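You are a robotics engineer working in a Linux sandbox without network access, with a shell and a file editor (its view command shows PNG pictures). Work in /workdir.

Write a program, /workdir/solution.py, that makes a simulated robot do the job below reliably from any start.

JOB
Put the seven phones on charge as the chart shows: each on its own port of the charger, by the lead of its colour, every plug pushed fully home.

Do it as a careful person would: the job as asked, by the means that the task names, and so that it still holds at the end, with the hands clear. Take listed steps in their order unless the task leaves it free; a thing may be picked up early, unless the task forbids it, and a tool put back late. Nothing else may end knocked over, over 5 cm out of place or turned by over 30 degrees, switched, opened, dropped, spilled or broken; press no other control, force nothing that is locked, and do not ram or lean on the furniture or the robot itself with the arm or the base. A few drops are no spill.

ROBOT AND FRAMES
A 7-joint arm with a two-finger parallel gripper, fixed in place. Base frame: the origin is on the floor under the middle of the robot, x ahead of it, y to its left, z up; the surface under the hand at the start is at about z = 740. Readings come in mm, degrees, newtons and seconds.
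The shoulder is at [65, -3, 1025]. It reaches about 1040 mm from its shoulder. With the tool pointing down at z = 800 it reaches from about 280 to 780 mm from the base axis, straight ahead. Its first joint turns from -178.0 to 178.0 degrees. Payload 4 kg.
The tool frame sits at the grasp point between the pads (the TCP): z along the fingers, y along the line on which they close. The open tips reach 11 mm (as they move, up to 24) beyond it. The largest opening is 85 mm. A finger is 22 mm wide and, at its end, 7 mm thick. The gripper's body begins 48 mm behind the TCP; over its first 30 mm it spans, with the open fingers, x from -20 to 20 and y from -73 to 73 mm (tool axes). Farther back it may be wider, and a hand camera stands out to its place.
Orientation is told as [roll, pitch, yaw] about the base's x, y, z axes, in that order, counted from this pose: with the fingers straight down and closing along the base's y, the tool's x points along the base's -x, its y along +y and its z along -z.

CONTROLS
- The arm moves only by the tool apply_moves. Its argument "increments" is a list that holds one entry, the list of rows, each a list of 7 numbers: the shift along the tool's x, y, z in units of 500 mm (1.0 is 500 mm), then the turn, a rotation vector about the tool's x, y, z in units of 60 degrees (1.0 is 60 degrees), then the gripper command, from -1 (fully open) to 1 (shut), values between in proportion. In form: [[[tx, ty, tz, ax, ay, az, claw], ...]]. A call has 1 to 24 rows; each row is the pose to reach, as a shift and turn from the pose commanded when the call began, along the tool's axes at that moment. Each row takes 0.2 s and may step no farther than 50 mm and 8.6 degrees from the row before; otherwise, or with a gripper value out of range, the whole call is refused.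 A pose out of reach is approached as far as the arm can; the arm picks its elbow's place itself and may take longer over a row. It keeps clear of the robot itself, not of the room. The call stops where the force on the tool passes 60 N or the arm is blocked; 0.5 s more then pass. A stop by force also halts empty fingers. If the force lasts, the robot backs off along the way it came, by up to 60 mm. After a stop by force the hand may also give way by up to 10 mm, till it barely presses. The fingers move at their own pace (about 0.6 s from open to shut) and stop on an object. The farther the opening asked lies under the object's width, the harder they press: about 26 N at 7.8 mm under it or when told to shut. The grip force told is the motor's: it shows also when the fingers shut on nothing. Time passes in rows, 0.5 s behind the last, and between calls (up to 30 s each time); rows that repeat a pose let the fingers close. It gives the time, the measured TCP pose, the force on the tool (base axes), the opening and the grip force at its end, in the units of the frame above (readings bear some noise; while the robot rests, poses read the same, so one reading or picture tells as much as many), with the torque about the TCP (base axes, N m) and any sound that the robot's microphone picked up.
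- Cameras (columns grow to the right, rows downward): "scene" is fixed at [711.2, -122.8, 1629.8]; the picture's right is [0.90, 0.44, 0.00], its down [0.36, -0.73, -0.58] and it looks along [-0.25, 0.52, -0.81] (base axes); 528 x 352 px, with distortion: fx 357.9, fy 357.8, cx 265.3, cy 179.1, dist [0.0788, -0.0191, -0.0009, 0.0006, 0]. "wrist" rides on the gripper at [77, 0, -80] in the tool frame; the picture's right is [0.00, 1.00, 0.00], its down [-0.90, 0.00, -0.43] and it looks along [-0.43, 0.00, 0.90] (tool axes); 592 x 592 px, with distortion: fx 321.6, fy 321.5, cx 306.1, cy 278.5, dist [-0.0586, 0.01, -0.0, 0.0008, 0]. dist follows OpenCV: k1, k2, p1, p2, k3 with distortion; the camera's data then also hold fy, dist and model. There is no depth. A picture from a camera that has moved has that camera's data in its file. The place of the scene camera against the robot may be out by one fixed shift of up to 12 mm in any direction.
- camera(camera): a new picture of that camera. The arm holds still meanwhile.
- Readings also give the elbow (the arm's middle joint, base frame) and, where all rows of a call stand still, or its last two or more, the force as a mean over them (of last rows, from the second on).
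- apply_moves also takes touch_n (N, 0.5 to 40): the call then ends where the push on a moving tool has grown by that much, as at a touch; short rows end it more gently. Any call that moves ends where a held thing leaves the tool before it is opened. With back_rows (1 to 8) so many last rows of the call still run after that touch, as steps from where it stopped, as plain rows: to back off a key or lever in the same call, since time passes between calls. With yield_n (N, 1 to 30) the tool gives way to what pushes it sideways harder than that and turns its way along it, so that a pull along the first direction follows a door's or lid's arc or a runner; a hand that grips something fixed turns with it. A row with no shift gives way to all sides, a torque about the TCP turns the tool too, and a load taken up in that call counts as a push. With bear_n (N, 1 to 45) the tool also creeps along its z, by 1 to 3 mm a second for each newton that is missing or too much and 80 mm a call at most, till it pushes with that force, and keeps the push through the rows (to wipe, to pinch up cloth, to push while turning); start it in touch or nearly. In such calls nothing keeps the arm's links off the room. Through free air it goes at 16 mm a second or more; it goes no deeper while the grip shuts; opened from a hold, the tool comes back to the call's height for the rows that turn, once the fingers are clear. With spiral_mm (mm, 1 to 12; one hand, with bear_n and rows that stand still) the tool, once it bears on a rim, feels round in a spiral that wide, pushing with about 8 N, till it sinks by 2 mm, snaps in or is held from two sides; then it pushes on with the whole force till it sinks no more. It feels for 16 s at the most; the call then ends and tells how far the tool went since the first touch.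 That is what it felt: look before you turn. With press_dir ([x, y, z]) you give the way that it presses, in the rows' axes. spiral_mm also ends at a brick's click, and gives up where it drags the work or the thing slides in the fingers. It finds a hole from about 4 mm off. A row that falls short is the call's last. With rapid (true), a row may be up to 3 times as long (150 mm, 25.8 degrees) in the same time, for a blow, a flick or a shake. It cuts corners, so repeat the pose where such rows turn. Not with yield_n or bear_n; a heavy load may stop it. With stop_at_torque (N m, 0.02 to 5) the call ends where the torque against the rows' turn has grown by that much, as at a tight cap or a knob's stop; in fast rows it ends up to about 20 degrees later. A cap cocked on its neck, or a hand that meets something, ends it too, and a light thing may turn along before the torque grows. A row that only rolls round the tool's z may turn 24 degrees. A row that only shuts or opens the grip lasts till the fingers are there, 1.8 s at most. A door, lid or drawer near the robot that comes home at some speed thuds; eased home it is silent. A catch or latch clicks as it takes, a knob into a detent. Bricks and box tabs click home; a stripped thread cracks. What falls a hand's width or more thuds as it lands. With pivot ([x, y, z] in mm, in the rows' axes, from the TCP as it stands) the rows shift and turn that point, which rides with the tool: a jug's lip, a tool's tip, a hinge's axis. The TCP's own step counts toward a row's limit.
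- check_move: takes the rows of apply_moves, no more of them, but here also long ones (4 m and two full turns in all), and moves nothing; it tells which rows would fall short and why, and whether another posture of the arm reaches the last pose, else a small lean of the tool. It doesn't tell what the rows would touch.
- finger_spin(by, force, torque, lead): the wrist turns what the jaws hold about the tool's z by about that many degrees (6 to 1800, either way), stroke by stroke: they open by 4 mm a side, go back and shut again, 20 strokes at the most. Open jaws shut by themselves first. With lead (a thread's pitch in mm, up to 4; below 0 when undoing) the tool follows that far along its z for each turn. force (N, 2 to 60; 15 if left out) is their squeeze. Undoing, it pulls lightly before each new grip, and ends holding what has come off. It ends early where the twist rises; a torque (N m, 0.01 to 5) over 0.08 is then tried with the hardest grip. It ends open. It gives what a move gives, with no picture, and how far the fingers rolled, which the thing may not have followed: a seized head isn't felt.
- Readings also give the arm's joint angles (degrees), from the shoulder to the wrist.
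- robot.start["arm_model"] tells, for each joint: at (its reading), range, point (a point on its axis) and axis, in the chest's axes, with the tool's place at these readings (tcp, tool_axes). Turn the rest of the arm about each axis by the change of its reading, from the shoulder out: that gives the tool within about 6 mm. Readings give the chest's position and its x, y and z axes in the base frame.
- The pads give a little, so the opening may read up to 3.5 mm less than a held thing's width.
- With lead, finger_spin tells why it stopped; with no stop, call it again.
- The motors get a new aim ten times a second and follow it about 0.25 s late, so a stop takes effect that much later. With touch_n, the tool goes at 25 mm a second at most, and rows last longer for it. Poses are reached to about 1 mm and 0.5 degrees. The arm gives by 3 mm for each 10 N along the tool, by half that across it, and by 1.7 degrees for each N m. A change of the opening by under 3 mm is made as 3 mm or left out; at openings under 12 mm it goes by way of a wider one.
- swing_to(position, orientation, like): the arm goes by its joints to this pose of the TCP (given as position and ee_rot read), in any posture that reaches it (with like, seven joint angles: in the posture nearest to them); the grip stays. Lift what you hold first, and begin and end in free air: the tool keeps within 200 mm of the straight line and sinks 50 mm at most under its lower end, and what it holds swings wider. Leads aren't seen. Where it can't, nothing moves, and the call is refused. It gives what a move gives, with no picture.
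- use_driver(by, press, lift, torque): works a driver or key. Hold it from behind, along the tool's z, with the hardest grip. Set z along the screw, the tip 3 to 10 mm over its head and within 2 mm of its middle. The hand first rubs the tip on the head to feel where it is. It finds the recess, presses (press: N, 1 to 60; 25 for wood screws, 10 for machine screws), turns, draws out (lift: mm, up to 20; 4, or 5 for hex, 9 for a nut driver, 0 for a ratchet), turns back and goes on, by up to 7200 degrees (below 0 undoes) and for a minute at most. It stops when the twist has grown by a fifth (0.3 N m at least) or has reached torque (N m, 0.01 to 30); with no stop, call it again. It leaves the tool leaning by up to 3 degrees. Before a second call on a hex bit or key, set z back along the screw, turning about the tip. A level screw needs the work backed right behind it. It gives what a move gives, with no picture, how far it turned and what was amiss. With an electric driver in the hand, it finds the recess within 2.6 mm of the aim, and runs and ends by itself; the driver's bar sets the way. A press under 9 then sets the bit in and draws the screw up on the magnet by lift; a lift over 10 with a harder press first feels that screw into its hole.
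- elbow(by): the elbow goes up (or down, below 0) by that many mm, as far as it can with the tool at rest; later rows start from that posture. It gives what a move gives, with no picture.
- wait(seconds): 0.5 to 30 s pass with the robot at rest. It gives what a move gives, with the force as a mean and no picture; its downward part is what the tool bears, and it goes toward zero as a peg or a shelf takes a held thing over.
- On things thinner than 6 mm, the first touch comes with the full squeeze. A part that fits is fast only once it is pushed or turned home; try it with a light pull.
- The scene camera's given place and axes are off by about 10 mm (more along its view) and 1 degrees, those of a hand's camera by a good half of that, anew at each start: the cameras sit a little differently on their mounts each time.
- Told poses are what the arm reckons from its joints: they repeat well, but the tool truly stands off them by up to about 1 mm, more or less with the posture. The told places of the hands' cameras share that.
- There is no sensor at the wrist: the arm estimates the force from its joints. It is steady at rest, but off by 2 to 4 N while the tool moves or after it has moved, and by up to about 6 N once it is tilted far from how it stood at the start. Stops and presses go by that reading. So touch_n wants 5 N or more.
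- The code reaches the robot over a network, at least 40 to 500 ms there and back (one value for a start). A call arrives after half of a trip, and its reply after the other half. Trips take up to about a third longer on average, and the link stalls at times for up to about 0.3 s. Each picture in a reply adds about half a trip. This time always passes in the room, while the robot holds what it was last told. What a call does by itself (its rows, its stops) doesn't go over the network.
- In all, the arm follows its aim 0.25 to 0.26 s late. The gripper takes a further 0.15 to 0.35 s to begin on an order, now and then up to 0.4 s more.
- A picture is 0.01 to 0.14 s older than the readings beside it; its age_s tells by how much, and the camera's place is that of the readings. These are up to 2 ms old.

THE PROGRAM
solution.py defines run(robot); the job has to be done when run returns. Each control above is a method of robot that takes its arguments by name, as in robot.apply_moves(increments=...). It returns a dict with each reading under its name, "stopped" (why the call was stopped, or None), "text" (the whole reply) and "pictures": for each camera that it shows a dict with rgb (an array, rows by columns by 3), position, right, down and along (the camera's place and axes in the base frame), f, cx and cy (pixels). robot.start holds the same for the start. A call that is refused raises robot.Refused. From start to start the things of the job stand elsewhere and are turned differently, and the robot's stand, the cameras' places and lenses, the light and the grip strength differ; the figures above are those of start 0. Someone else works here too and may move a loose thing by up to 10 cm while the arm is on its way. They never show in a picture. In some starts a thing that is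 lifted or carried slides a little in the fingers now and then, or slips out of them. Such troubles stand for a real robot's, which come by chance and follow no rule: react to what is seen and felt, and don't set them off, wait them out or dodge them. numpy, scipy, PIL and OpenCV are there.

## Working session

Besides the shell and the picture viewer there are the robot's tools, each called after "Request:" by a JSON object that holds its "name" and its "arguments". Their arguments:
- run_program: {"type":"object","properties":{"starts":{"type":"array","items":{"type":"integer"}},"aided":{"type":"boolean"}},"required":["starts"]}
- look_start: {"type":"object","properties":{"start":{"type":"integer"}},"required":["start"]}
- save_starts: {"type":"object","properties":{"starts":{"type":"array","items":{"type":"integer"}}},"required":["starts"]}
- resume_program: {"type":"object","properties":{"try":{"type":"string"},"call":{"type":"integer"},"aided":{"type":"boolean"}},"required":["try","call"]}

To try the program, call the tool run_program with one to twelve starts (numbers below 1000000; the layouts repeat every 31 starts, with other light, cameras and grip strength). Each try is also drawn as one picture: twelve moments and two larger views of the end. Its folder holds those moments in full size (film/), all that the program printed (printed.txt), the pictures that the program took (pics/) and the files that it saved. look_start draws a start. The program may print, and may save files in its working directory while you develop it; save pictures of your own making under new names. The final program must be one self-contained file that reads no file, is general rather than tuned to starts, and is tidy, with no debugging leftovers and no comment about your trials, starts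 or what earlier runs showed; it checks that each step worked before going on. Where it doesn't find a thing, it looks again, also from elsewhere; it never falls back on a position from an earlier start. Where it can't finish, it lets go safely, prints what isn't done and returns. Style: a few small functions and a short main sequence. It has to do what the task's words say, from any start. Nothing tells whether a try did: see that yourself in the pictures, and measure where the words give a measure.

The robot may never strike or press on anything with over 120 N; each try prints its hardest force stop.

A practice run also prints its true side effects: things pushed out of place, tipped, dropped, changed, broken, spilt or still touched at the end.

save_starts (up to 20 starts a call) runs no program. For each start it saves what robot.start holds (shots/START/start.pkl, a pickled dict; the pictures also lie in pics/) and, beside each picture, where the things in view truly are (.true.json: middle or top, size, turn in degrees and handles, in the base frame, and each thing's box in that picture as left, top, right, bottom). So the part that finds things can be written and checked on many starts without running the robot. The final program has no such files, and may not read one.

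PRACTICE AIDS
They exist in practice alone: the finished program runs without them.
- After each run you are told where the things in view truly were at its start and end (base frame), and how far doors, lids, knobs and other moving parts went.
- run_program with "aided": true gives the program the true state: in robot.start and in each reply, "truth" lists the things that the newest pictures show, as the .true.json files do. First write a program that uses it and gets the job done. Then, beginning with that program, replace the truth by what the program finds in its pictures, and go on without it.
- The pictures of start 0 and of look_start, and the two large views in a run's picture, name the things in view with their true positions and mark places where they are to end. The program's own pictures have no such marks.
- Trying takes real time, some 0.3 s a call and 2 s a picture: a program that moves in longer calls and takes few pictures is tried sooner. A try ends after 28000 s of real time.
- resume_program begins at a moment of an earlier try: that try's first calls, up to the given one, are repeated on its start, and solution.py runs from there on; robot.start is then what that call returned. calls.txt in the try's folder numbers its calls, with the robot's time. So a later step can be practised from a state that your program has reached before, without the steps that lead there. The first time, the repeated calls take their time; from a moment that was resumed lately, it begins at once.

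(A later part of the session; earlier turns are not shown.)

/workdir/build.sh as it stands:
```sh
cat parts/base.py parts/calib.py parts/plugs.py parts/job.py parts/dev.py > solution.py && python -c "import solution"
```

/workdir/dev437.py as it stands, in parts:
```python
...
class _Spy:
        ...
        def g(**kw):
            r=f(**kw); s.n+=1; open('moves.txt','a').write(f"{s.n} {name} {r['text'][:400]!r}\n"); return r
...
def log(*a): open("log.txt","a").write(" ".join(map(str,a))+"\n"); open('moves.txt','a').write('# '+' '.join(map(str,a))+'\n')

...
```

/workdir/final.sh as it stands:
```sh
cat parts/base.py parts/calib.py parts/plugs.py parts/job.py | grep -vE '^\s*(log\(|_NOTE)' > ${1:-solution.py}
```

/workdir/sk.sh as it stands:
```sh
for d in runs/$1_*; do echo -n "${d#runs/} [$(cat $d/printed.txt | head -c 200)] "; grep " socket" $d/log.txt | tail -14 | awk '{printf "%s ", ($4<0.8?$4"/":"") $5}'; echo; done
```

```bash
cd /workdir; python - <<'EOF'
import re
out=[]
for l in open('runs/040_start437/log.txt'):
    w=l.split()
    if l.startswith('bring'): out.append('\n'+w[1]+' '+w[2]+':')
    elif l.startswith('offset'): out.append('off'+w[-1][:-1])
    elif l.startswith(' gave'): out.append('g(%s)'%','.join(w[1:]))
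    elif l.startswith(' felt'): out.append('in' if w[1]=='True' else 'b%.1f'%float(re.search(r'\[\s*(\S+)',l).group(1)))
    elif l.startswith(' pushed'): out.append('P%.1f'%float(re.search(r'\[\s*(\S+)',l).group(1))+'*'*('snap' in l))
    elif l.startswith((' set down',' draw','left')): out.append(l.strip()[:22])
print(' '.join(out))
EOF
sh sk.sh 040
```

```text
red wide: off7 g(-7.9,0.35,-18.0) b2.4 g(-7.9,0.35,-17.8) b2.4 g(-8.0,0.35,-19.2) b2.3 g(-8.1,0.42,-17.3) b2.3 g(-8.0,0.28,-16.9) b2.3 g(-8.2,0.28,-16.8) b2.1 g(-8.1,0.35,-16.7) b2.3 P-0.7 set down True [ 0.15 - 
red wide: g(-6.5,2.76,-10.8) in P3.0* 
white wide: off2.5 g(-7.4,3.04,-9.7) in P1.7* 
orange wide: off2.2 g(-7.0,3.25,-10.3) in P2.2* 
green wide: off7 g(-8.2,0.35,-15.3) b2.2 g(-8.0,0.28,-15.2) b2.2 g(-8.0,0.35,-16.0) b2.3 g(-8.3,0.49,-17.8) b2.2 g(-8.0,0.35,-16.2) b2.4 g(-8.1,0.35,-19.9) b2.2 g(-8.0,0.42,-18.5) b2.5 P-0.5 set down True [ 0.31 - 
green wide: g(-6.2,2.55,-12.0) in P2.3* 
black wide: off0 g(-6.8,2.62,-10.3) in P2.3* 
green round: off7 g(-9.8,5.59,-1.3) in P2.3 g(-12.0,0.56,-14.1) b2.5 g(-9.8,6.58,-0.8) in P2.4 set down True [ 0.83 - 
green round: g(-9.8,4.67,-3.7) in P2.2* 
orange small: off2.2 g(-5.4,0.35,-13.3) b3.0 g(-4.9,2.4,-9.1) in P2.3* 
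red small: off7 g(-3.6,5.09,-2.1) in P4.4 g(-3.3,0.92,-11.3) b5.6 g(-3.4,6.29,-0.4) in P4.7 set down True [0.27 0. 
red small: g(-4.8,2.55,-11.0) in P3.5* 
yellow round: off-2.2 g(-9.2,4.6,-4.7) in P4.6* 
blue small: off2.5 g(-4.7,0.42,-18.2) b3.7 g(-5.1,0.35,-15.3) b3.3 g(-4.9,0.35,-19.8) b3.4 g(-4.9,0.35,-18.5) b3.5 g(-4.6,0.42,-18.1) b3.8 g(-4.6,0.35,-18.2) b3.7 g(-5.1,0.5,-18.1) b3.4 P4.6 set down True [0.01 0. 
blue small: g(-4.2,3.46,-11.4) in P4.8* left []
040_start437 [[]] -0.5 0.25 -0.5 -1.0 -1.0 -1.0 -0.5 -0.75 -1.0 -1.0 -1.5 -1.0 -1.25 0.69/-0.75 
```

```bash
cd /workdir && rm -rf parts_v11 && cp -r parts parts_v11 && sh build.sh && ! grep -q _tried solution.py && echo clean dev build
```

```text
clean dev build
```

Request:
{"name": "run_program", "arguments": {"starts": [446,447,448,449,450,451,452,453,454,455,456,457]}}

```text
start 446: the program ran to its end; ended at 1483 s after 904 calls; force stops 0; side effects: none; picture: runs/041_start446/film.png
truly, at the start (base frame, mm): white phone lead middle [135.0, 592.0, 742.0]; wide white plug middle [177.0, 691.0, 744.0], turned -11.0 degrees; small white plug middle [134.0, 699.0, 744.0], turned -11.0 degrees; red phone lead middle [178.0, 455.0, 743.0]; wide red plug middle [223.0, 552.0, 745.0], turned -13.0 degrees; small red plug middle [180.0, 563.0, 744.0], turned -13.0 degrees; yellow phone lead middle [229.0, 483.0, 743.0]; wide yellow plug middle [318.0, 543.0, 744.0], turned -44.0 degrees; round yellow plug middle [289.0, 577.0, 744.0], turned -44.0 degrees; blue phone lead middle [304.0, 365.0, 742.0]; wide blue plug middle [402.0, 411.0, 744.0], turned -53.0 degrees; small blue plug middle [375.0, 446.0, 744.0], turned -53.0 degrees; orange phone lead middle [407.0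, 368.0, 742.0]; wide orange plug middle [476.0, 455.0, 744.0], turned -61.0 degrees; small orange plug middle [498.0, 416.0, 744.0], turned -61.0 degrees; green phone lead middle [494.0, 229.0, 743.0]
truly, at the end (base frame, mm): white phone lead middle [277.0, 598.0, 766.0]; wide white plug middle [433.0, 534.0, 777.0], turned -45.0 degrees; small white plug middle [214.0, 754.0, 777.0], turned -45.0 degrees; red phone lead middle [306.0, 543.0, 760.0]; wide red plug middle [452.0, 515.0, 777.0], turned -45.0 degrees; small red plug middle [272.0, 695.0, 777.0], turned -44.0 degrees; yellow phone lead middle [334.0, 499.0, 758.0]; wide yellow plug middle [471.0, 496.0, 777.0], turned -45.0 degrees; round yellow plug middle [333.0, 640.0, 777.0], turned -45.0 degrees; blue phone lead middle [371.0, 454.0, 758.0]; wide blue plug middle [491.0, 477.0, 777.0], turned -45.0 degrees; small blue plug middle [388.0, 580.0, 777.0], turned -45.0 degrees; orange phone lead middle [483.0, 340.0, 759.0]; wide orange plug middle [510.0, 458.0, 777.0], turned -45.0 degrees; small orange plug middle [593.0, 374.0, 777.0], turned -45.0 degrees; green phone lead middle [521.0, 307.0, 759.0]

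start 447: the program ran to its end; ended at 1670 s after 1152 calls; force stops 0; side effects: none; picture: runs/041_start447/film.png
truly, at the start (base frame, mm): white phone lead middle [34.0, 634.0, 742.0]; wide white plug middle [125.0, 691.0, 744.0], turned -46.0 degrees; small white plug middle [95.0, 722.0, 744.0], turned -46.0 degrees; red phone lead middle [117.0, 426.0, 743.0]; wide red plug middle [156.0, 525.0, 745.0], turned -9.0 degrees; small red plug middle [113.0, 534.0, 744.0], turned -10.0 degrees; yellow phone lead middle [173.0, 468.0, 744.0]; wide yellow plug middle [240.0, 540.0, 744.0], turned -37.0 degrees; round yellow plug middle [207.0, 569.0, 744.0], turned -37.0 degrees; blue phone lead middle [319.0, 371.0, 743.0]; wide blue plug middle [381.0, 462.0, 744.0], turned -23.0 degrees; small blue plug middle [338.0, 473.0, 744.0], turned -22.0 degrees; orange phone lead middle [287.0, 313.0, 743.0]; wide orange plug middle [388.0, 399.0, 745.0], turned -63.0 degrees; small orange plug middle [386.0, 245.0, 744.0], turned -111.0 degrees; green phone lead middle [445.0, 223.0, 743.0]
truly, at the end (base frame, mm): white phone lead middle [206.0, 597.0, 765.0]; wide white plug middle [362.0, 534.0, 777.0], turned -45.0 degrees; small white plug middle [144.0, 753.0, 777.0], turned -44.0 degrees; red phone lead middle [232.0, 546.0, 758.0]; wide red plug middle [382.0, 515.0, 777.0], turned -45.0 degrees; small red plug middle [201.0, 696.0, 777.0], turned -45.0 degrees; yellow phone lead middle [271.0, 500.0, 759.0]; wide yellow plug middle [401.0, 496.0, 777.0], turned -45.0 degrees; round yellow plug middle [262.0, 640.0, 777.0], turned -45.0 degrees; blue phone lead middle [301.0, 454.0, 757.0]; wide blue plug middle [420.0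, 477.0, 777.0], turned -45.0 degrees; small blue plug middle [317.0, 579.0, 777.0], turned -45.0 degrees; orange phone lead middle [405.0, 347.0, 758.0]; wide orange plug middle [439.0, 458.0, 777.0], turned -45.0 degrees; small orange plug middle [523.0, 374.0, 777.0], turned -45.0 degrees; green phone lead middle [451.0, 307.0, 759.0]

start 448: the program ran to its end; ended at 1512 s after 788 calls; force stops 0; side effects: none; picture: runs/041_start448/film.png
truly, at the start (base frame, mm): white phone lead middle [464.0, 399.0, 743.0]; wide white plug middle [558.0, 446.0, 745.0], turned -50.0 degrees; small white plug middle [533.0, 483.0, 744.0], turned -51.0 degrees; red phone lead middle [515.0, 384.0, 743.0]; wide red plug middle [610.0, 335.0, 744.0], turned -106.0 degrees; small red plug middle [623.0, 377.0, 744.0], turned -107.0 degrees; yellow phone lead middle [496.0, 230.0, 742.0]; wide yellow plug middle [613.0, 235.0, 744.0], turned -81.0 degrees; round yellow plug middle [585.0, 277.0, 744.0], turned -81.0 degrees; blue phone lead middle [491.0, 179.0, 744.0]; wide blue plug middle [586.0, 144.0, 744.0], turned -102.0 degrees; small blue plug middle [600.0, 170.0, 744.0], turned -100.0 degrees; orange phone lead middle [455.0, 56.0, 742.0]; wide orange plug middle [562.0, 67.0, 744.0], turned -96.0 degrees; small orange plug middle [557.0, 23.0, 744.0], turned -96.0 degrees; green phone lead middle [518.0, -118.0, 742.0]
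truly, at the end (base frame, mm): white phone lead middle [618.0, 327.0, 767.0]; wide white plug middle [684.0, 171.0, 777.0], turned -90.0 degrees; small white plug middle [684.0, 481.0, 777.0], turned -90.0 degrees; red phone lead middle [599.0, 272.0, 760.0]; wide red plug middle [684.0, 144.0, 777.0], turned -90.0 degrees; small red plug middle [684.0, 399.0, 777.0], turned -90.0 degrees; yellow phone lead middle [589.0, 217.0, 758.0]; wide yellow plug middle [684.0, 117.0, 777.0], turned -90.0 degrees; round yellow plug middle [688.0, 317.0, 777.0], turned -90.0 degrees; blue phone lead middle [583.0, 159.0, 758.0]; wide blue plug middle [684.0, 90.0, 777.0], turned -90.0 degrees; small blue plug middle [684.0, 235.0, 777.0], turned -90.0 degrees; orange phone lead middle [582.0, 10.0, 758.0]; wide orange plug middle [684.0, 63.0, 777.0], turned -90.0 degrees; small orange plug middle [684.0, -55.0, 777.0], turned -90.0 degrees; green phone lead middle [586.0, -43.0, 759.0]

start 449: the program ran to its end; ended at 1117 s after 598 calls; force stops 0; side effects: none; picture: runs/041_start449/film.png
truly, at the start (base frame, mm): white phone lead middle [53.0, 612.0, 742.0]; wide white plug middle [129.0, 688.0, 744.0], turned -33.0 degrees; small white plug middle [92.0, 712.0, 744.0], turned -33.0 degrees; red phone lead middle [169.0, 495.0, 742.0]; wide red plug middle [268.0, 542.0, 744.0], turned -51.0 degrees; small red plug middle [238.0, 573.0, 744.0], turned -48.0 degrees; yellow phone lead middle [181.0, 366.0, 744.0]; wide yellow plug middle [264.0, 439.0, 744.0], turned -40.0 degrees; round yellow plug middle [234.0, 458.0, 748.0], turned -46.0 degrees; blue phone lead middle [241.0, 423.0, 742.0]; wide blue plug middle [325.0,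 490.0, 744.0], turned -40.0 degrees; small blue plug middle [292.0, 518.0, 744.0], turned -40.0 degrees; orange phone lead middle [386.0, 252.0, 742.0]; wide orange plug middle [412.0, 357.0, 744.0], turned -26.0 degrees; small orange plug middle [451.0, 337.0, 744.0], turned -26.0 degrees; green phone lead middle [475.0, 211.0, 742.0]
truly, at the end (base frame, mm): white phone lead middle [206.0, 598.0, 767.0]; wide white plug middle [363.0, 534.0, 777.0], turned -45.0 degrees; small white plug middle [143.0, 753.0, 777.0], turned -45.0 degrees; red phone lead middle [231.0, 545.0, 760.0]; wide red plug middle [382.0, 515.0, 777.0], turned -45.0 degrees; small red plug middle [201.0, 696.0, 777.0], turned -45.0 degrees; yellow phone lead middle [263.0, 499.0, 758.0]; wide yellow plug middle [401.0, 496.0, 777.0], turned -45.0 degrees; round yellow plug middle [263.0, 640.0, 777.0], turned -45.0 degrees; blue phone lead middle [300.0, 454.0, 758.0]; wide blue plug middle [420.0, 477.0, 777.0], turned -45.0 degrees; small blue plug middle [317.0, 580.0, 777.0], turned -45.0 degrees; orange phone lead middle [405.0, 347.0, 758.0]; wide orange plug middle [439.0, 458.0, 777.0], turned -45.0 degrees; small orange plug middle [523.0, 374.0, 777.0], turned -45.0 degrees; green phone lead middle [450.0, 307.0, 759.0]

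start 450: the program ran to its end; ended at 1275 s after 770 calls; force stops 0; side effects: none; picture: runs/041_start450/film.png
truly, at the start (base frame, mm): white phone lead middle [7.0, 504.0, 741.0]; wide white plug middle [100.0, 558.0, 744.0], turned -48.0 degrees; small white plug middle [70.0, 590.0, 744.0], turned -48.0 degrees; red phone lead middle [177.0, 521.0, 742.0]; wide red plug middle [217.0, 629.0, 744.0], turned -16.0 degrees; small red plug middle [180.0, 618.0, 744.0], turned -12.0 degrees; yellow phone lead middle [206.0, 383.0, 742.0]; wide yellow plug middle [305.0, 465.0, 744.0], turned -49.0 degrees; round yellow plug middle [245.0, 457.0, 744.0], turned -52.0 degrees; blue phone lead middle [343.0, 338.0, 742.0]; wide blue plug middle [420.0, 413.0, 744.0], turned -33.0 degrees; small blue plug middle [383.0, 437.0, 744.0], turned -33.0 degrees; orange phone lead middle [349.0, 214.0, 743.0]; wide orange plug middle [407.0, 332.0, 744.0], turned -34.0 degrees; small orange plug middle [420.0, 259.0, 744.0], turned -28.0 degrees; green phone lead middle [419.0, 165.0, 743.0]
truly, at the end (base frame, mm): white phone lead middle [242.0, 562.0, 767.0]; wide white plug middle [398.0, 498.0, 777.0], turned -45.0 degrees; small white plug middle [179.0, 718.0, 777.0], turned -45.0 degrees; red phone lead middle [267.0, 510.0, 760.0]; wide red plug middle [417.0, 479.0, 777.0], turned -45.0 degrees; small red plug middle [237.0, 660.0, 777.0], turned -45.0 degrees; yellow phone lead middle [298.0, 464.0, 758.0]; wide yellow plug middle [436.0, 460.0, 777.0], turned -45.0 degrees; round yellow plug middle [298.0, 604.0, 777.0], turned -45.0 degrees; blue phone lead middle [336.0, 419.0, 758.0]; wide blue plug middle [456.0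, 441.0, 777.0], turned -45.0 degrees; small blue plug middle [353.0, 544.0, 777.0], turned -45.0 degrees; orange phone lead middle [441.0, 311.0, 758.0]; wide orange plug middle [475.0, 422.0, 777.0], turned -45.0 degrees; small orange plug middle [558.0, 339.0, 777.0], turned -45.0 degrees; green phone lead middle [486.0, 271.0, 759.0]

start 451: the program ran to its end; ended at 1295 s after 889 calls; force stops 0; side effects: none; picture: runs/041_start451/film.png
truly, at the start (base frame, mm): white phone lead middle [-41.0, 659.0, 742.0]; wide white plug middle [66.0, 672.0, 744.0], turned -71.0 degrees; small white plug middle [51.0, 714.0, 744.0], turned -71.0 degrees; red phone lead middle [69.0, 602.0, 742.0]; wide red plug middle [174.0, 620.0, 744.0], turned -68.0 degrees; small red plug middle [158.0, 661.0, 744.0], turned -68.0 degrees; yellow phone lead middle [183.0, 497.0, 742.0]; wide yellow plug middle [255.0, 577.0, 744.0], turned -30.0 degrees; round yellow plug middle [218.0, 602.0, 744.0], turned -30.0 degrees; blue phone lead middle [260.0, 395.0, 743.0]; wide blue plug middle [345.0, 462.0, 744.0], turned -40.0 degrees; small blue plug middle [311.0, 490.0, 744.0], turned -40.0 degrees; orange phone lead middle [290.0, 331.0, 743.0]; wide orange plug middle [381.0, 386.0, 745.0], turned -70.0 degrees; small orange plug middle [397.0, 345.0, 744.0], turned -71.0 degrees; green phone lead middle [384.0, 265.0, 743.0]
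truly, at the end (base frame, mm): white phone lead middle [171.0, 633.0, 767.0]; wide white plug middle [327.0, 569.0, 777.0], turned -45.0 degrees; small white plug middle [108.0, 789.0, 777.0], turned -45.0 degrees; red phone lead middle [196.0, 580.0, 760.0]; wide red plug middle [346.0, 550.0, 777.0], turned -45.0 degrees; small red plug middle [166.0, 731.0, 777.0], turned -45.0 degrees; yellow phone lead middle [227.0, 535.0, 758.0]; wide yellow plug middle [365.0, 531.0, 777.0], turned -45.0 degrees; round yellow plug middle [227.0, 676.0, 777.0], turned -45.0 degrees; blue phone lead middle [265.0, 489.0, 758.0]; wide blue plug middle [385.0, 512.0, 777.0], turned -45.0 degrees; small blue plug middle [282.0, 615.0, 777.0], turned -45.0 degrees; orange phone lead middle [370.0, 382.0, 758.0]; wide orange plug middle [404.0, 493.0, 777.0], turned -45.0 degrees; small orange plug middle [488.0, 409.0, 777.0], turned -45.0 degrees; green phone lead middle [415.0, 342.0, 759.0]

start 452: the program ran to its end; ended at 1149 s after 756 calls; force stops 0; side effects: none; picture: runs/041_start452/film.png
truly, at the start (base frame, mm): white phone lead middle [531.0, 539.0, 742.0]; wide white plug middle [630.0, 498.0, 744.0], turned -100.0 degrees; small white plug middle [638.0, 542.0, 744.0], turned -100.0 degrees; red phone lead middle [510.0, 394.0, 742.0]; wide red plug middle [595.0, 328.0, 744.0], turned -116.0 degrees; small red plug middle [614.0, 367.0, 744.0], turned -116.0 degrees; yellow phone lead middle [459.0, 241.0, 742.0]; wide yellow plug middle [550.0, 182.0, 744.0], turned -111.0 degrees; round yellow plug middle [569.0, 222.0, 744.0], turned -111.0 degrees; blue phone lead middle [565.0, 148.0, 742.0]; wide blue plug middle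 [641.0, 187.0, 744.0], turned -86.0 degrees; small blue plug middle [638.0, 231.0, 744.0], turned -86.0 degrees; orange phone lead middle [505.0, 7.0, 742.0]; wide orange plug middle [601.0, 54.0, 744.0], turned -76.0 degrees; small orange plug middle [612.0, 12.0, 744.0], turned -76.0 degrees; green phone lead middle [526.0, -178.0, 743.0]
truly, at the end (base frame, mm): white phone lead middle [618.0, 325.0, 767.0]; wide white plug middle [684.0, 171.0, 778.0], turned -90.0 degrees; small white plug middle [684.0, 480.0, 777.0], turned -89.0 degrees; red phone lead middle [599.0, 271.0, 760.0]; wide red plug middle [684.0, 144.0, 777.0], turned -90.0 degrees; small red plug middle [684.0, 399.0, 777.0], turned -90.0 degrees; yellow phone lead middle [589.0, 216.0, 758.0]; wide yellow plug middle [684.0, 117.0, 777.0], turned -90.0 degrees; round yellow plug middle [688.0, 317.0, 777.0], turned -90.0 degrees; blue phone lead middle [592.0, 135.0, 759.0]; wide blue plug middle [684.0, 90.0, 777.0], turned -90.0 degrees; small blue plug middle [684.0, 235.0, 777.0], turned -90.0 degrees; orange phone lead middle [582.0, 11.0, 758.0]; wide orange plug middle [684.0, 63.0, 777.0], turned -90.0 degrees; small orange plug middle [684.0, -56.0, 777.0], turned -90.0 degrees; green phone lead middle [585.0, -51.0, 759.0]

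start 453: the program ran to its end; ended at 1363 s after 777 calls; force stops 0; side effects: none; picture: runs/041_start453/film.png
truly, at the start (base frame, mm): white phone lead middle [337.0, 465.0, 742.0]; wide white plug middle [437.0, 467.0, 744.0], turned -76.0 degrees; small white plug middle [442.0, 502.0, 744.0], turned -72.0 degrees; red phone lead middle [439.0, 389.0, 742.0]; wide red plug middle [546.0, 378.0, 744.0], turned -85.0 degrees; small red plug middle [541.0, 420.0, 744.0], turned -83.0 degrees; yellow phone lead middle [426.0, 293.0, 742.0]; wide yellow plug middle [526.0, 254.0, 744.0], turned -99.0 degrees; round yellow plug middle [537.0, 297.0, 744.0], turned -99.0 degrees; blue phone lead middle [400.0, 156.0, 742.0]; wide blue plug middle [503.0, 128.0, 744.0], turned -93.0 degrees; small blue plug middle [506.0, 172.0, 744.0], turned -93.0 degrees; orange phone lead middle [431.0, -71.0, 743.0]; wide orange plug middle [532.0, -40.0, 744.0], turned -82.0 degrees; small orange plug middle [538.0, -84.0, 744.0], turned -82.0 degrees; green phone lead middle [334.0, -43.0, 742.0]
truly, at the end (base frame, mm): white phone lead middle [518.0, 327.0, 767.0]; wide white plug middle [584.0, 171.0, 777.0], turned -90.0 degrees; small white plug middle [584.0, 481.0, 777.0], turned -90.0 degrees; red phone lead middle [499.0, 272.0, 760.0]; wide red plug middle [584.0, 144.0, 777.0], turned -90.0 degrees; small red plug middle [584.0, 399.0, 777.0], turned -90.0 degrees; yellow phone lead middle [489.0, 217.0, 758.0]; wide yellow plug middle [584.0, 117.0, 777.0], turned -90.0 degrees; round yellow plug middle [588.0, 317.0, 777.0], turned -90.0 degrees; blue phone lead middle [483.0, 159.0, 758.0]; wide blue plug middle [584.0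, 90.0, 777.0], turned -90.0 degrees; small blue plug middle [584.0, 235.0, 777.0], turned -90.0 degrees; orange phone lead middle [482.0, 11.0, 758.0]; wide orange plug middle [584.0, 63.0, 777.0], turned -90.0 degrees; small orange plug middle [584.0, -55.0, 777.0], turned -90.0 degrees; green phone lead middle [485.0, -52.0, 758.0]

start 454: the program ran to its end; ended at 1181 s after 660 calls; force stops 0; side effects: none; picture: runs/041_start454/film.png
truly, at the start (base frame, mm): white phone lead middle [-21.0, 769.0, 742.0]; wide white plug middle [86.0, 764.0, 744.0], turned -80.0 degrees; small white plug middle [79.0, 808.0, 744.0], turned -80.0 degrees; red phone lead middle [80.0, 594.0, 742.0]; wide red plug middle [187.0, 602.0, 744.0], turned -74.0 degrees; small red plug middle [174.0, 644.0, 744.0], turned -74.0 degrees; yellow phone lead middle [184.0, 499.0, 742.0]; wide yellow plug middle [284.0, 539.0, 744.0], turned -56.0 degrees; round yellow plug middle [262.0, 577.0, 744.0], turned -56.0 degrees; blue phone lead middle [283.0, 391.0, 742.0]; wide blue plug middle [387.0, 418.0, 744.0], turned -64.0 degrees; small blue plug middle [368.0, 457.0, 744.0], turned -64.0 degrees; orange phone lead middle [292.0, 278.0, 742.0]; wide orange plug middle [345.0, 371.0, 744.0], turned -42.0 degrees; small orange plug middle [378.0, 342.0, 744.0], turned -42.0 degrees; green phone lead middle [422.0, 273.0, 742.0]
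truly, at the end (base frame, mm): white phone lead middle [206.0, 597.0, 767.0]; wide white plug middle [362.0, 534.0, 777.0], turned -45.0 degrees; small white plug middle [144.0, 753.0, 777.0], turned -45.0 degrees; red phone lead middle [231.0, 545.0, 760.0]; wide red plug middle [382.0, 515.0, 777.0], turned -45.0 degrees; small red plug middle [201.0, 696.0, 777.0], turned -45.0 degrees; yellow phone lead middle [263.0, 499.0, 758.0]; wide yellow plug middle [401.0, 496.0, 777.0], turned -45.0 degrees; round yellow plug middle [262.0, 640.0, 777.0], turned -45.0 degrees; blue phone lead middle [300.0, 454.0, 758.0]; wide blue plug middle [420.0, 477.0, 777.0], turned -45.0 degrees; small blue plug middle [318.0, 579.0, 777.0], turned -45.0 degrees; orange phone lead middle [405.0, 347.0, 758.0]; wide orange plug middle [439.0, 458.0, 777.0], turned -45.0 degrees; small orange plug middle [523.0, 375.0, 777.0], turned -45.0 degrees; green phone lead middle [450.0, 307.0, 759.0]

start 455: the program ran to its end; ended at 1166 s after 738 calls; force stops 0; side effects: none; picture: runs/041_start455/film.png
truly, at the start (base frame, mm): white phone lead middle [-14.0, 631.0, 742.0]; wide white plug middle [94.0, 638.0, 744.0], turned -74.0 degrees; small white plug middle [82.0, 680.0, 744.0], turned -74.0 degrees; red phone lead middle [107.0, 480.0, 742.0]; wide red plug middle [214.0, 494.0, 744.0], turned -70.0 degrees; small red plug middle [199.0, 536.0, 744.0], turned -70.0 degrees; yellow phone lead middle [186.0, 343.0, 742.0]; wide yellow plug middle [278.0, 398.0, 744.0], turned -47.0 degrees; round yellow plug middle [251.0, 433.0, 744.0], turned -47.0 degrees; blue phone lead middle [285.0, 348.0, 742.0]; wide blue plug middle [361.0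, 416.0, 744.0], turned -49.0 degrees; small blue plug middle [332.0, 449.0, 744.0], turned -49.0 degrees; orange phone lead middle [385.0, 226.0, 743.0]; wide orange plug middle [416.0, 337.0, 744.0], turned -21.0 degrees; small orange plug middle [451.0, 302.0, 744.0], turned -26.0 degrees; green phone lead middle [411.0, 139.0, 743.0]
truly, at the end (base frame, mm): white phone lead middle [206.0, 527.0, 767.0]; wide white plug middle [363.0, 463.0, 777.0], turned -45.0 degrees; small white plug middle [144.0, 683.0, 777.0], turned -45.0 degrees; red phone lead middle [232.0, 475.0, 760.0]; wide red plug middle [382.0, 444.0, 777.0], turned -45.0 degrees; small red plug middle [201.0, 625.0, 777.0], turned -45.0 degrees; yellow phone lead middle [263.0, 428.0, 758.0]; wide yellow plug middle [401.0, 425.0, 777.0], turned -45.0 degrees; round yellow plug middle [262.0, 569.0, 777.0], turned -45.0 degrees; blue phone lead middle [309.0, 377.0, 758.0]; wide blue plug middle [420.0, 406.0, 777.0], turned -45.0 degrees; small blue plug middle [317.0, 509.0, 777.0], turned -45.0 degrees; orange phone lead middle [405.0, 276.0, 758.0]; wide orange plug middle [439.0, 387.0, 777.0], turned -45.0 degrees; small orange plug middle [523.0, 304.0, 777.0], turned -45.0 degrees; green phone lead middle [450.0, 236.0, 758.0]

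start 456: the program ran to its end; ended at 1224 s after 809 calls; force stops 0; side effects: none; picture: runs/041_start456/film.png
truly, at the start (base frame, mm): white phone lead middle [-33.0, 576.0, 742.0]; wide white plug middle [74.0, 567.0, 744.0], turned -83.0 degrees; small white plug middle [68.0, 611.0, 744.0], turned -83.0 degrees; red phone lead middle [92.0, 378.0, 742.0]; wide red plug middle [160.0, 462.0, 744.0], turned -27.0 degrees; small red plug middle [120.0, 481.0, 744.0], turned -27.0 degrees; yellow phone lead middle [290.0, 355.0, 743.0]; wide yellow plug middle [355.0, 439.0, 744.0], turned -27.0 degrees; round yellow plug middle [318.0, 462.0, 744.0], turned -28.0 degrees; blue phone lead middle [196.0, 332.0, 742.0]; wide blue plug middle [303.0, 338.0, 744.0], turned -75.0 degrees; small blue plug middle [291.0, 380.0, 744.0], turned -75.0 degrees; orange phone lead middle [391.0, 204.0, 743.0]; wide orange plug middle [401.0, 308.0, 744.0], turned -20.0 degrees; small orange plug middle [445.0, 301.0, 744.0], turned -18.0 degrees; green phone lead middle [413.0, 185.0, 743.0]
truly, at the end (base frame, mm): white phone lead middle [206.0, 526.0, 767.0]; wide white plug middle [363.0, 463.0, 777.0], turned -45.0 degrees; small white plug middle [144.0, 682.0, 777.0], turned -45.0 degrees; red phone lead middle [231.0, 475.0, 760.0]; wide red plug middle [382.0, 444.0, 777.0], turned -45.0 degrees; small red plug middle [201.0, 625.0, 777.0], turned -45.0 degrees; yellow phone lead middle [264.0, 428.0, 759.0]; wide yellow plug middle [401.0, 425.0, 777.0], turned -45.0 degrees; round yellow plug middle [262.0, 569.0, 777.0], turned -45.0 degrees; blue phone lead middle [300.0, 383.0, 758.0]; wide blue plug middle [420.0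, 406.0, 777.0], turned -45.0 degrees; orange phone lead middle [405.0, 276.0, 758.0]; wide orange plug middle [439.0, 387.0, 777.0], turned -45.0 degrees; small orange plug middle [523.0, 304.0, 777.0], turned -45.0 degrees; green phone lead middle [451.0, 236.0, 759.0]; wide green plug middle [458.0, 368.0, 777.0], turned -45.0 degrees

start 457: the program ran to its end; ended at 1284 s after 780 calls; force stops 0; side effects: none; picture: runs/041_start457/film.png
truly, at the start (base frame, mm): white phone lead middle [30.0, 700.0, 742.0]; wide white plug middle [138.0, 701.0, 744.0], turned -78.0 degrees; small white plug middle [128.0, 744.0, 744.0], turned -78.0 degrees; red phone lead middle [164.0, 586.0, 743.0]; wide red plug middle [242.0, 655.0, 745.0], turned -37.0 degrees; small red plug middle [213.0, 685.0, 744.0], turned -33.0 degrees; yellow phone lead middle [190.0, 531.0, 743.0]; wide yellow plug middle [296.0, 557.0, 744.0], turned -62.0 degrees; round yellow plug middle [277.0, 597.0, 744.0], turned -64.0 degrees; blue phone lead middle [310.0, 419.0, 742.0]; wide blue plug middle [403.0, 474.0, 744.0], turned -47.0 degrees; small blue plug middle [373.0, 507.0, 744.0], turned -47.0 degrees; orange phone lead middle [349.0, 307.0, 742.0]; wide orange plug middle [427.0, 401.0, 744.0], turned -42.0 degrees; small orange plug middle [426.0, 353.0, 744.0], turned -44.0 degrees; green phone lead middle [468.0, 285.0, 742.0]
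truly, at the end (base frame, mm): white phone lead middle [242.0, 633.0, 766.0]; wide white plug middle [398.0, 569.0, 777.0], turned -45.0 degrees; small white plug middle [179.0, 789.0, 777.0], turned -45.0 degrees; red phone lead middle [270.0, 579.0, 759.0]; wide red plug middle [417.0, 550.0, 777.0], turned -45.0 degrees; yellow phone lead middle [298.0, 535.0, 758.0]; wide yellow plug middle [436.0, 531.0, 777.0], turned -45.0 degrees; round yellow plug middle [297.0, 676.0, 777.0], turned -45.0 degrees; blue phone lead middle [335.0, 490.0, 758.0]; wide blue plug middle [455.0, 512.0, 777.0], turned -45.0 degrees; small blue plug middle [353.0, 615.0, 777.0], turned -45.0 degrees; orange phone lead middle [441.0, 382.0, 758.0]; wide orange plug middle [474.0, 493.0, 777.0], turned -45.0 degrees; small orange plug middle [558.0, 410.0, 777.0], turned -45.0 degrees; green phone lead middle [485.0, 342.0, 758.0]; wide green plug middle [494.0, 474.0, 777.0], turned -45.0 degrees
```

```bash
cd /workdir; sh sk.sh 041; python - <<'EOF'
import re,glob,numpy as np
g=[]
for d in sorted(glob.glob('runs/041_*')):
    out=[];cur=''
    for l in open(d+'/log.txt'):
        w=l.split()
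        if l.startswith('bring'): cur=w[1][:3]+w[2][0]
        elif l.startswith(' gave'): g.append(float(w[2])); out+= [f'{cur}:g{w[2]}'] if float(w[2])<1.8 else []
        elif l.startswith(' pushed') and 'snap' not in l: out.append(cur+':NOSNAP')
        elif l.startswith(' set down False'): out.append(cur+':slip')
        elif l.startswith('left') and w[1]!='[]': out.append(l.strip()[:60])
    print(d[-3:],' '.join(out))
print(np.histogram(g,[-1,0.7,1,1.3,1.6,2,3,9])[0])
EOF
sh final.sh && cp solution.py final_v11.py && python -c "import solution" && grep -nE "^\s*log\(|_NOTE|pickle|_tried" solution.py; wc -l solution.py; sed -n '/^def enters/,/^def pick_at_socket/p' solution.py | head -12
```

```text
041_start446 [] -0.25 0.5 -0.5 -0.5 -0.75 -0.75 -0.75 -0.25 -0.25 -0.75 -0.75 -1.25 -0.0 0.68/-0.25 
041_start447 [] 0.25 0.75 -0.0 -0.25 -1.0 -1.25 -0.5 -0.25 -0.25 -0.5 -1.0 -0.5 -0.5 0.65/-0.0 
041_start448 [] 1.25 0.5 0.75 -0.5 -0.25 -0.75 -0.0 -0.5 -0.75 -0.75 -1.5 -0.75 -1.25 0.58/-0.75 
041_start449 [] 0.75 1.0 0.75 -0.0 -0.25 -0.5 -0.0 -0.0 -0.5 -0.25 -1.0 -0.25 -0.75 0.68/0.25 
041_start450 [] -0.0 1.25 -0.25 -0.0 -0.5 -0.25 -0.0 0.5 0.75 -0.0 0.25 -0.0 0.5 0.62/0.25 
041_start451 [] 0.25 0.5 -0.0 -0.25 -0.0 -0.5 0.25 -0.25 0.25 -0.5 -0.5 -0.25 -0.5 0.67/-0.25 
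041_start452 [] 0.75 0.5 0.25 -0.25 -0.25 -0.5 -0.0 -0.25 -0.5 -0.5 -1.0 -0.5 -1.25 0.67/-0.25 
041_start453 [] 0.5 1.0 0.5 -0.0 -0.25 -0.25 -0.25 0.25 0.25 -0.25 -0.25 -0.0 -0.0 0.6/-0.25 
041_start454 [] -0.0 0.25 -0.0 -0.75 -0.75 -0.75 -0.5 -0.5 -0.75 -0.75 -1.25 -0.75 -0.75 0.6/-0.5 
041_start455 [] 0.25 0.5 -0.25 -0.5 -0.75 -0.75 -0.5 -0.5 -0.25 -0.5 -1.0 -0.5 -0.5 0.64/-0.5 
041_start456 [] 0.25 0.75 0.25 -0.25 -0.25 -0.5 -0.25 -0.25 -0.5 -0.5 -1.25 -0.75 -1.0 0.61/-0.25 
041_start457 [] 0.5 0.75 0.25 -0.25 -0.25 -1.25 -0.25 -0.5 -0.5 -0.5 -0.75 -0.5 -1.25 0.67/-0.25 
446 blas:g1.77
447 
448 
449 
450 blas:g0.64 blus:NOSNAP
451 whis:g1.7
452 
453 whis:g1.7 reds:g1.5
454 
455 whis:g1.27 whis:g1.77
456 reds:g0.28
457 whis:g1.7
[  2   0   1   1  10 122  35]
1094 solution.py
def enters(arm, way):
    """Feels forward with the held plug: a tip on the rim stops the hand, a tip in the socket keeps giving way."""
    if not (holds(arm) and arm.move(arm.at + 6.5 * way, step=0.5, touch_n=8)):
        return False
    reached = arm.measured()
    arm.move(arm.at + 6 * way, step=1)
    return (arm.measured() - reached) @ way > 1.3


def insert(job, grip):
    """Takes the held plug to its socket, feels for the opening and pushes it home. Returns whether it snapped in.
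```

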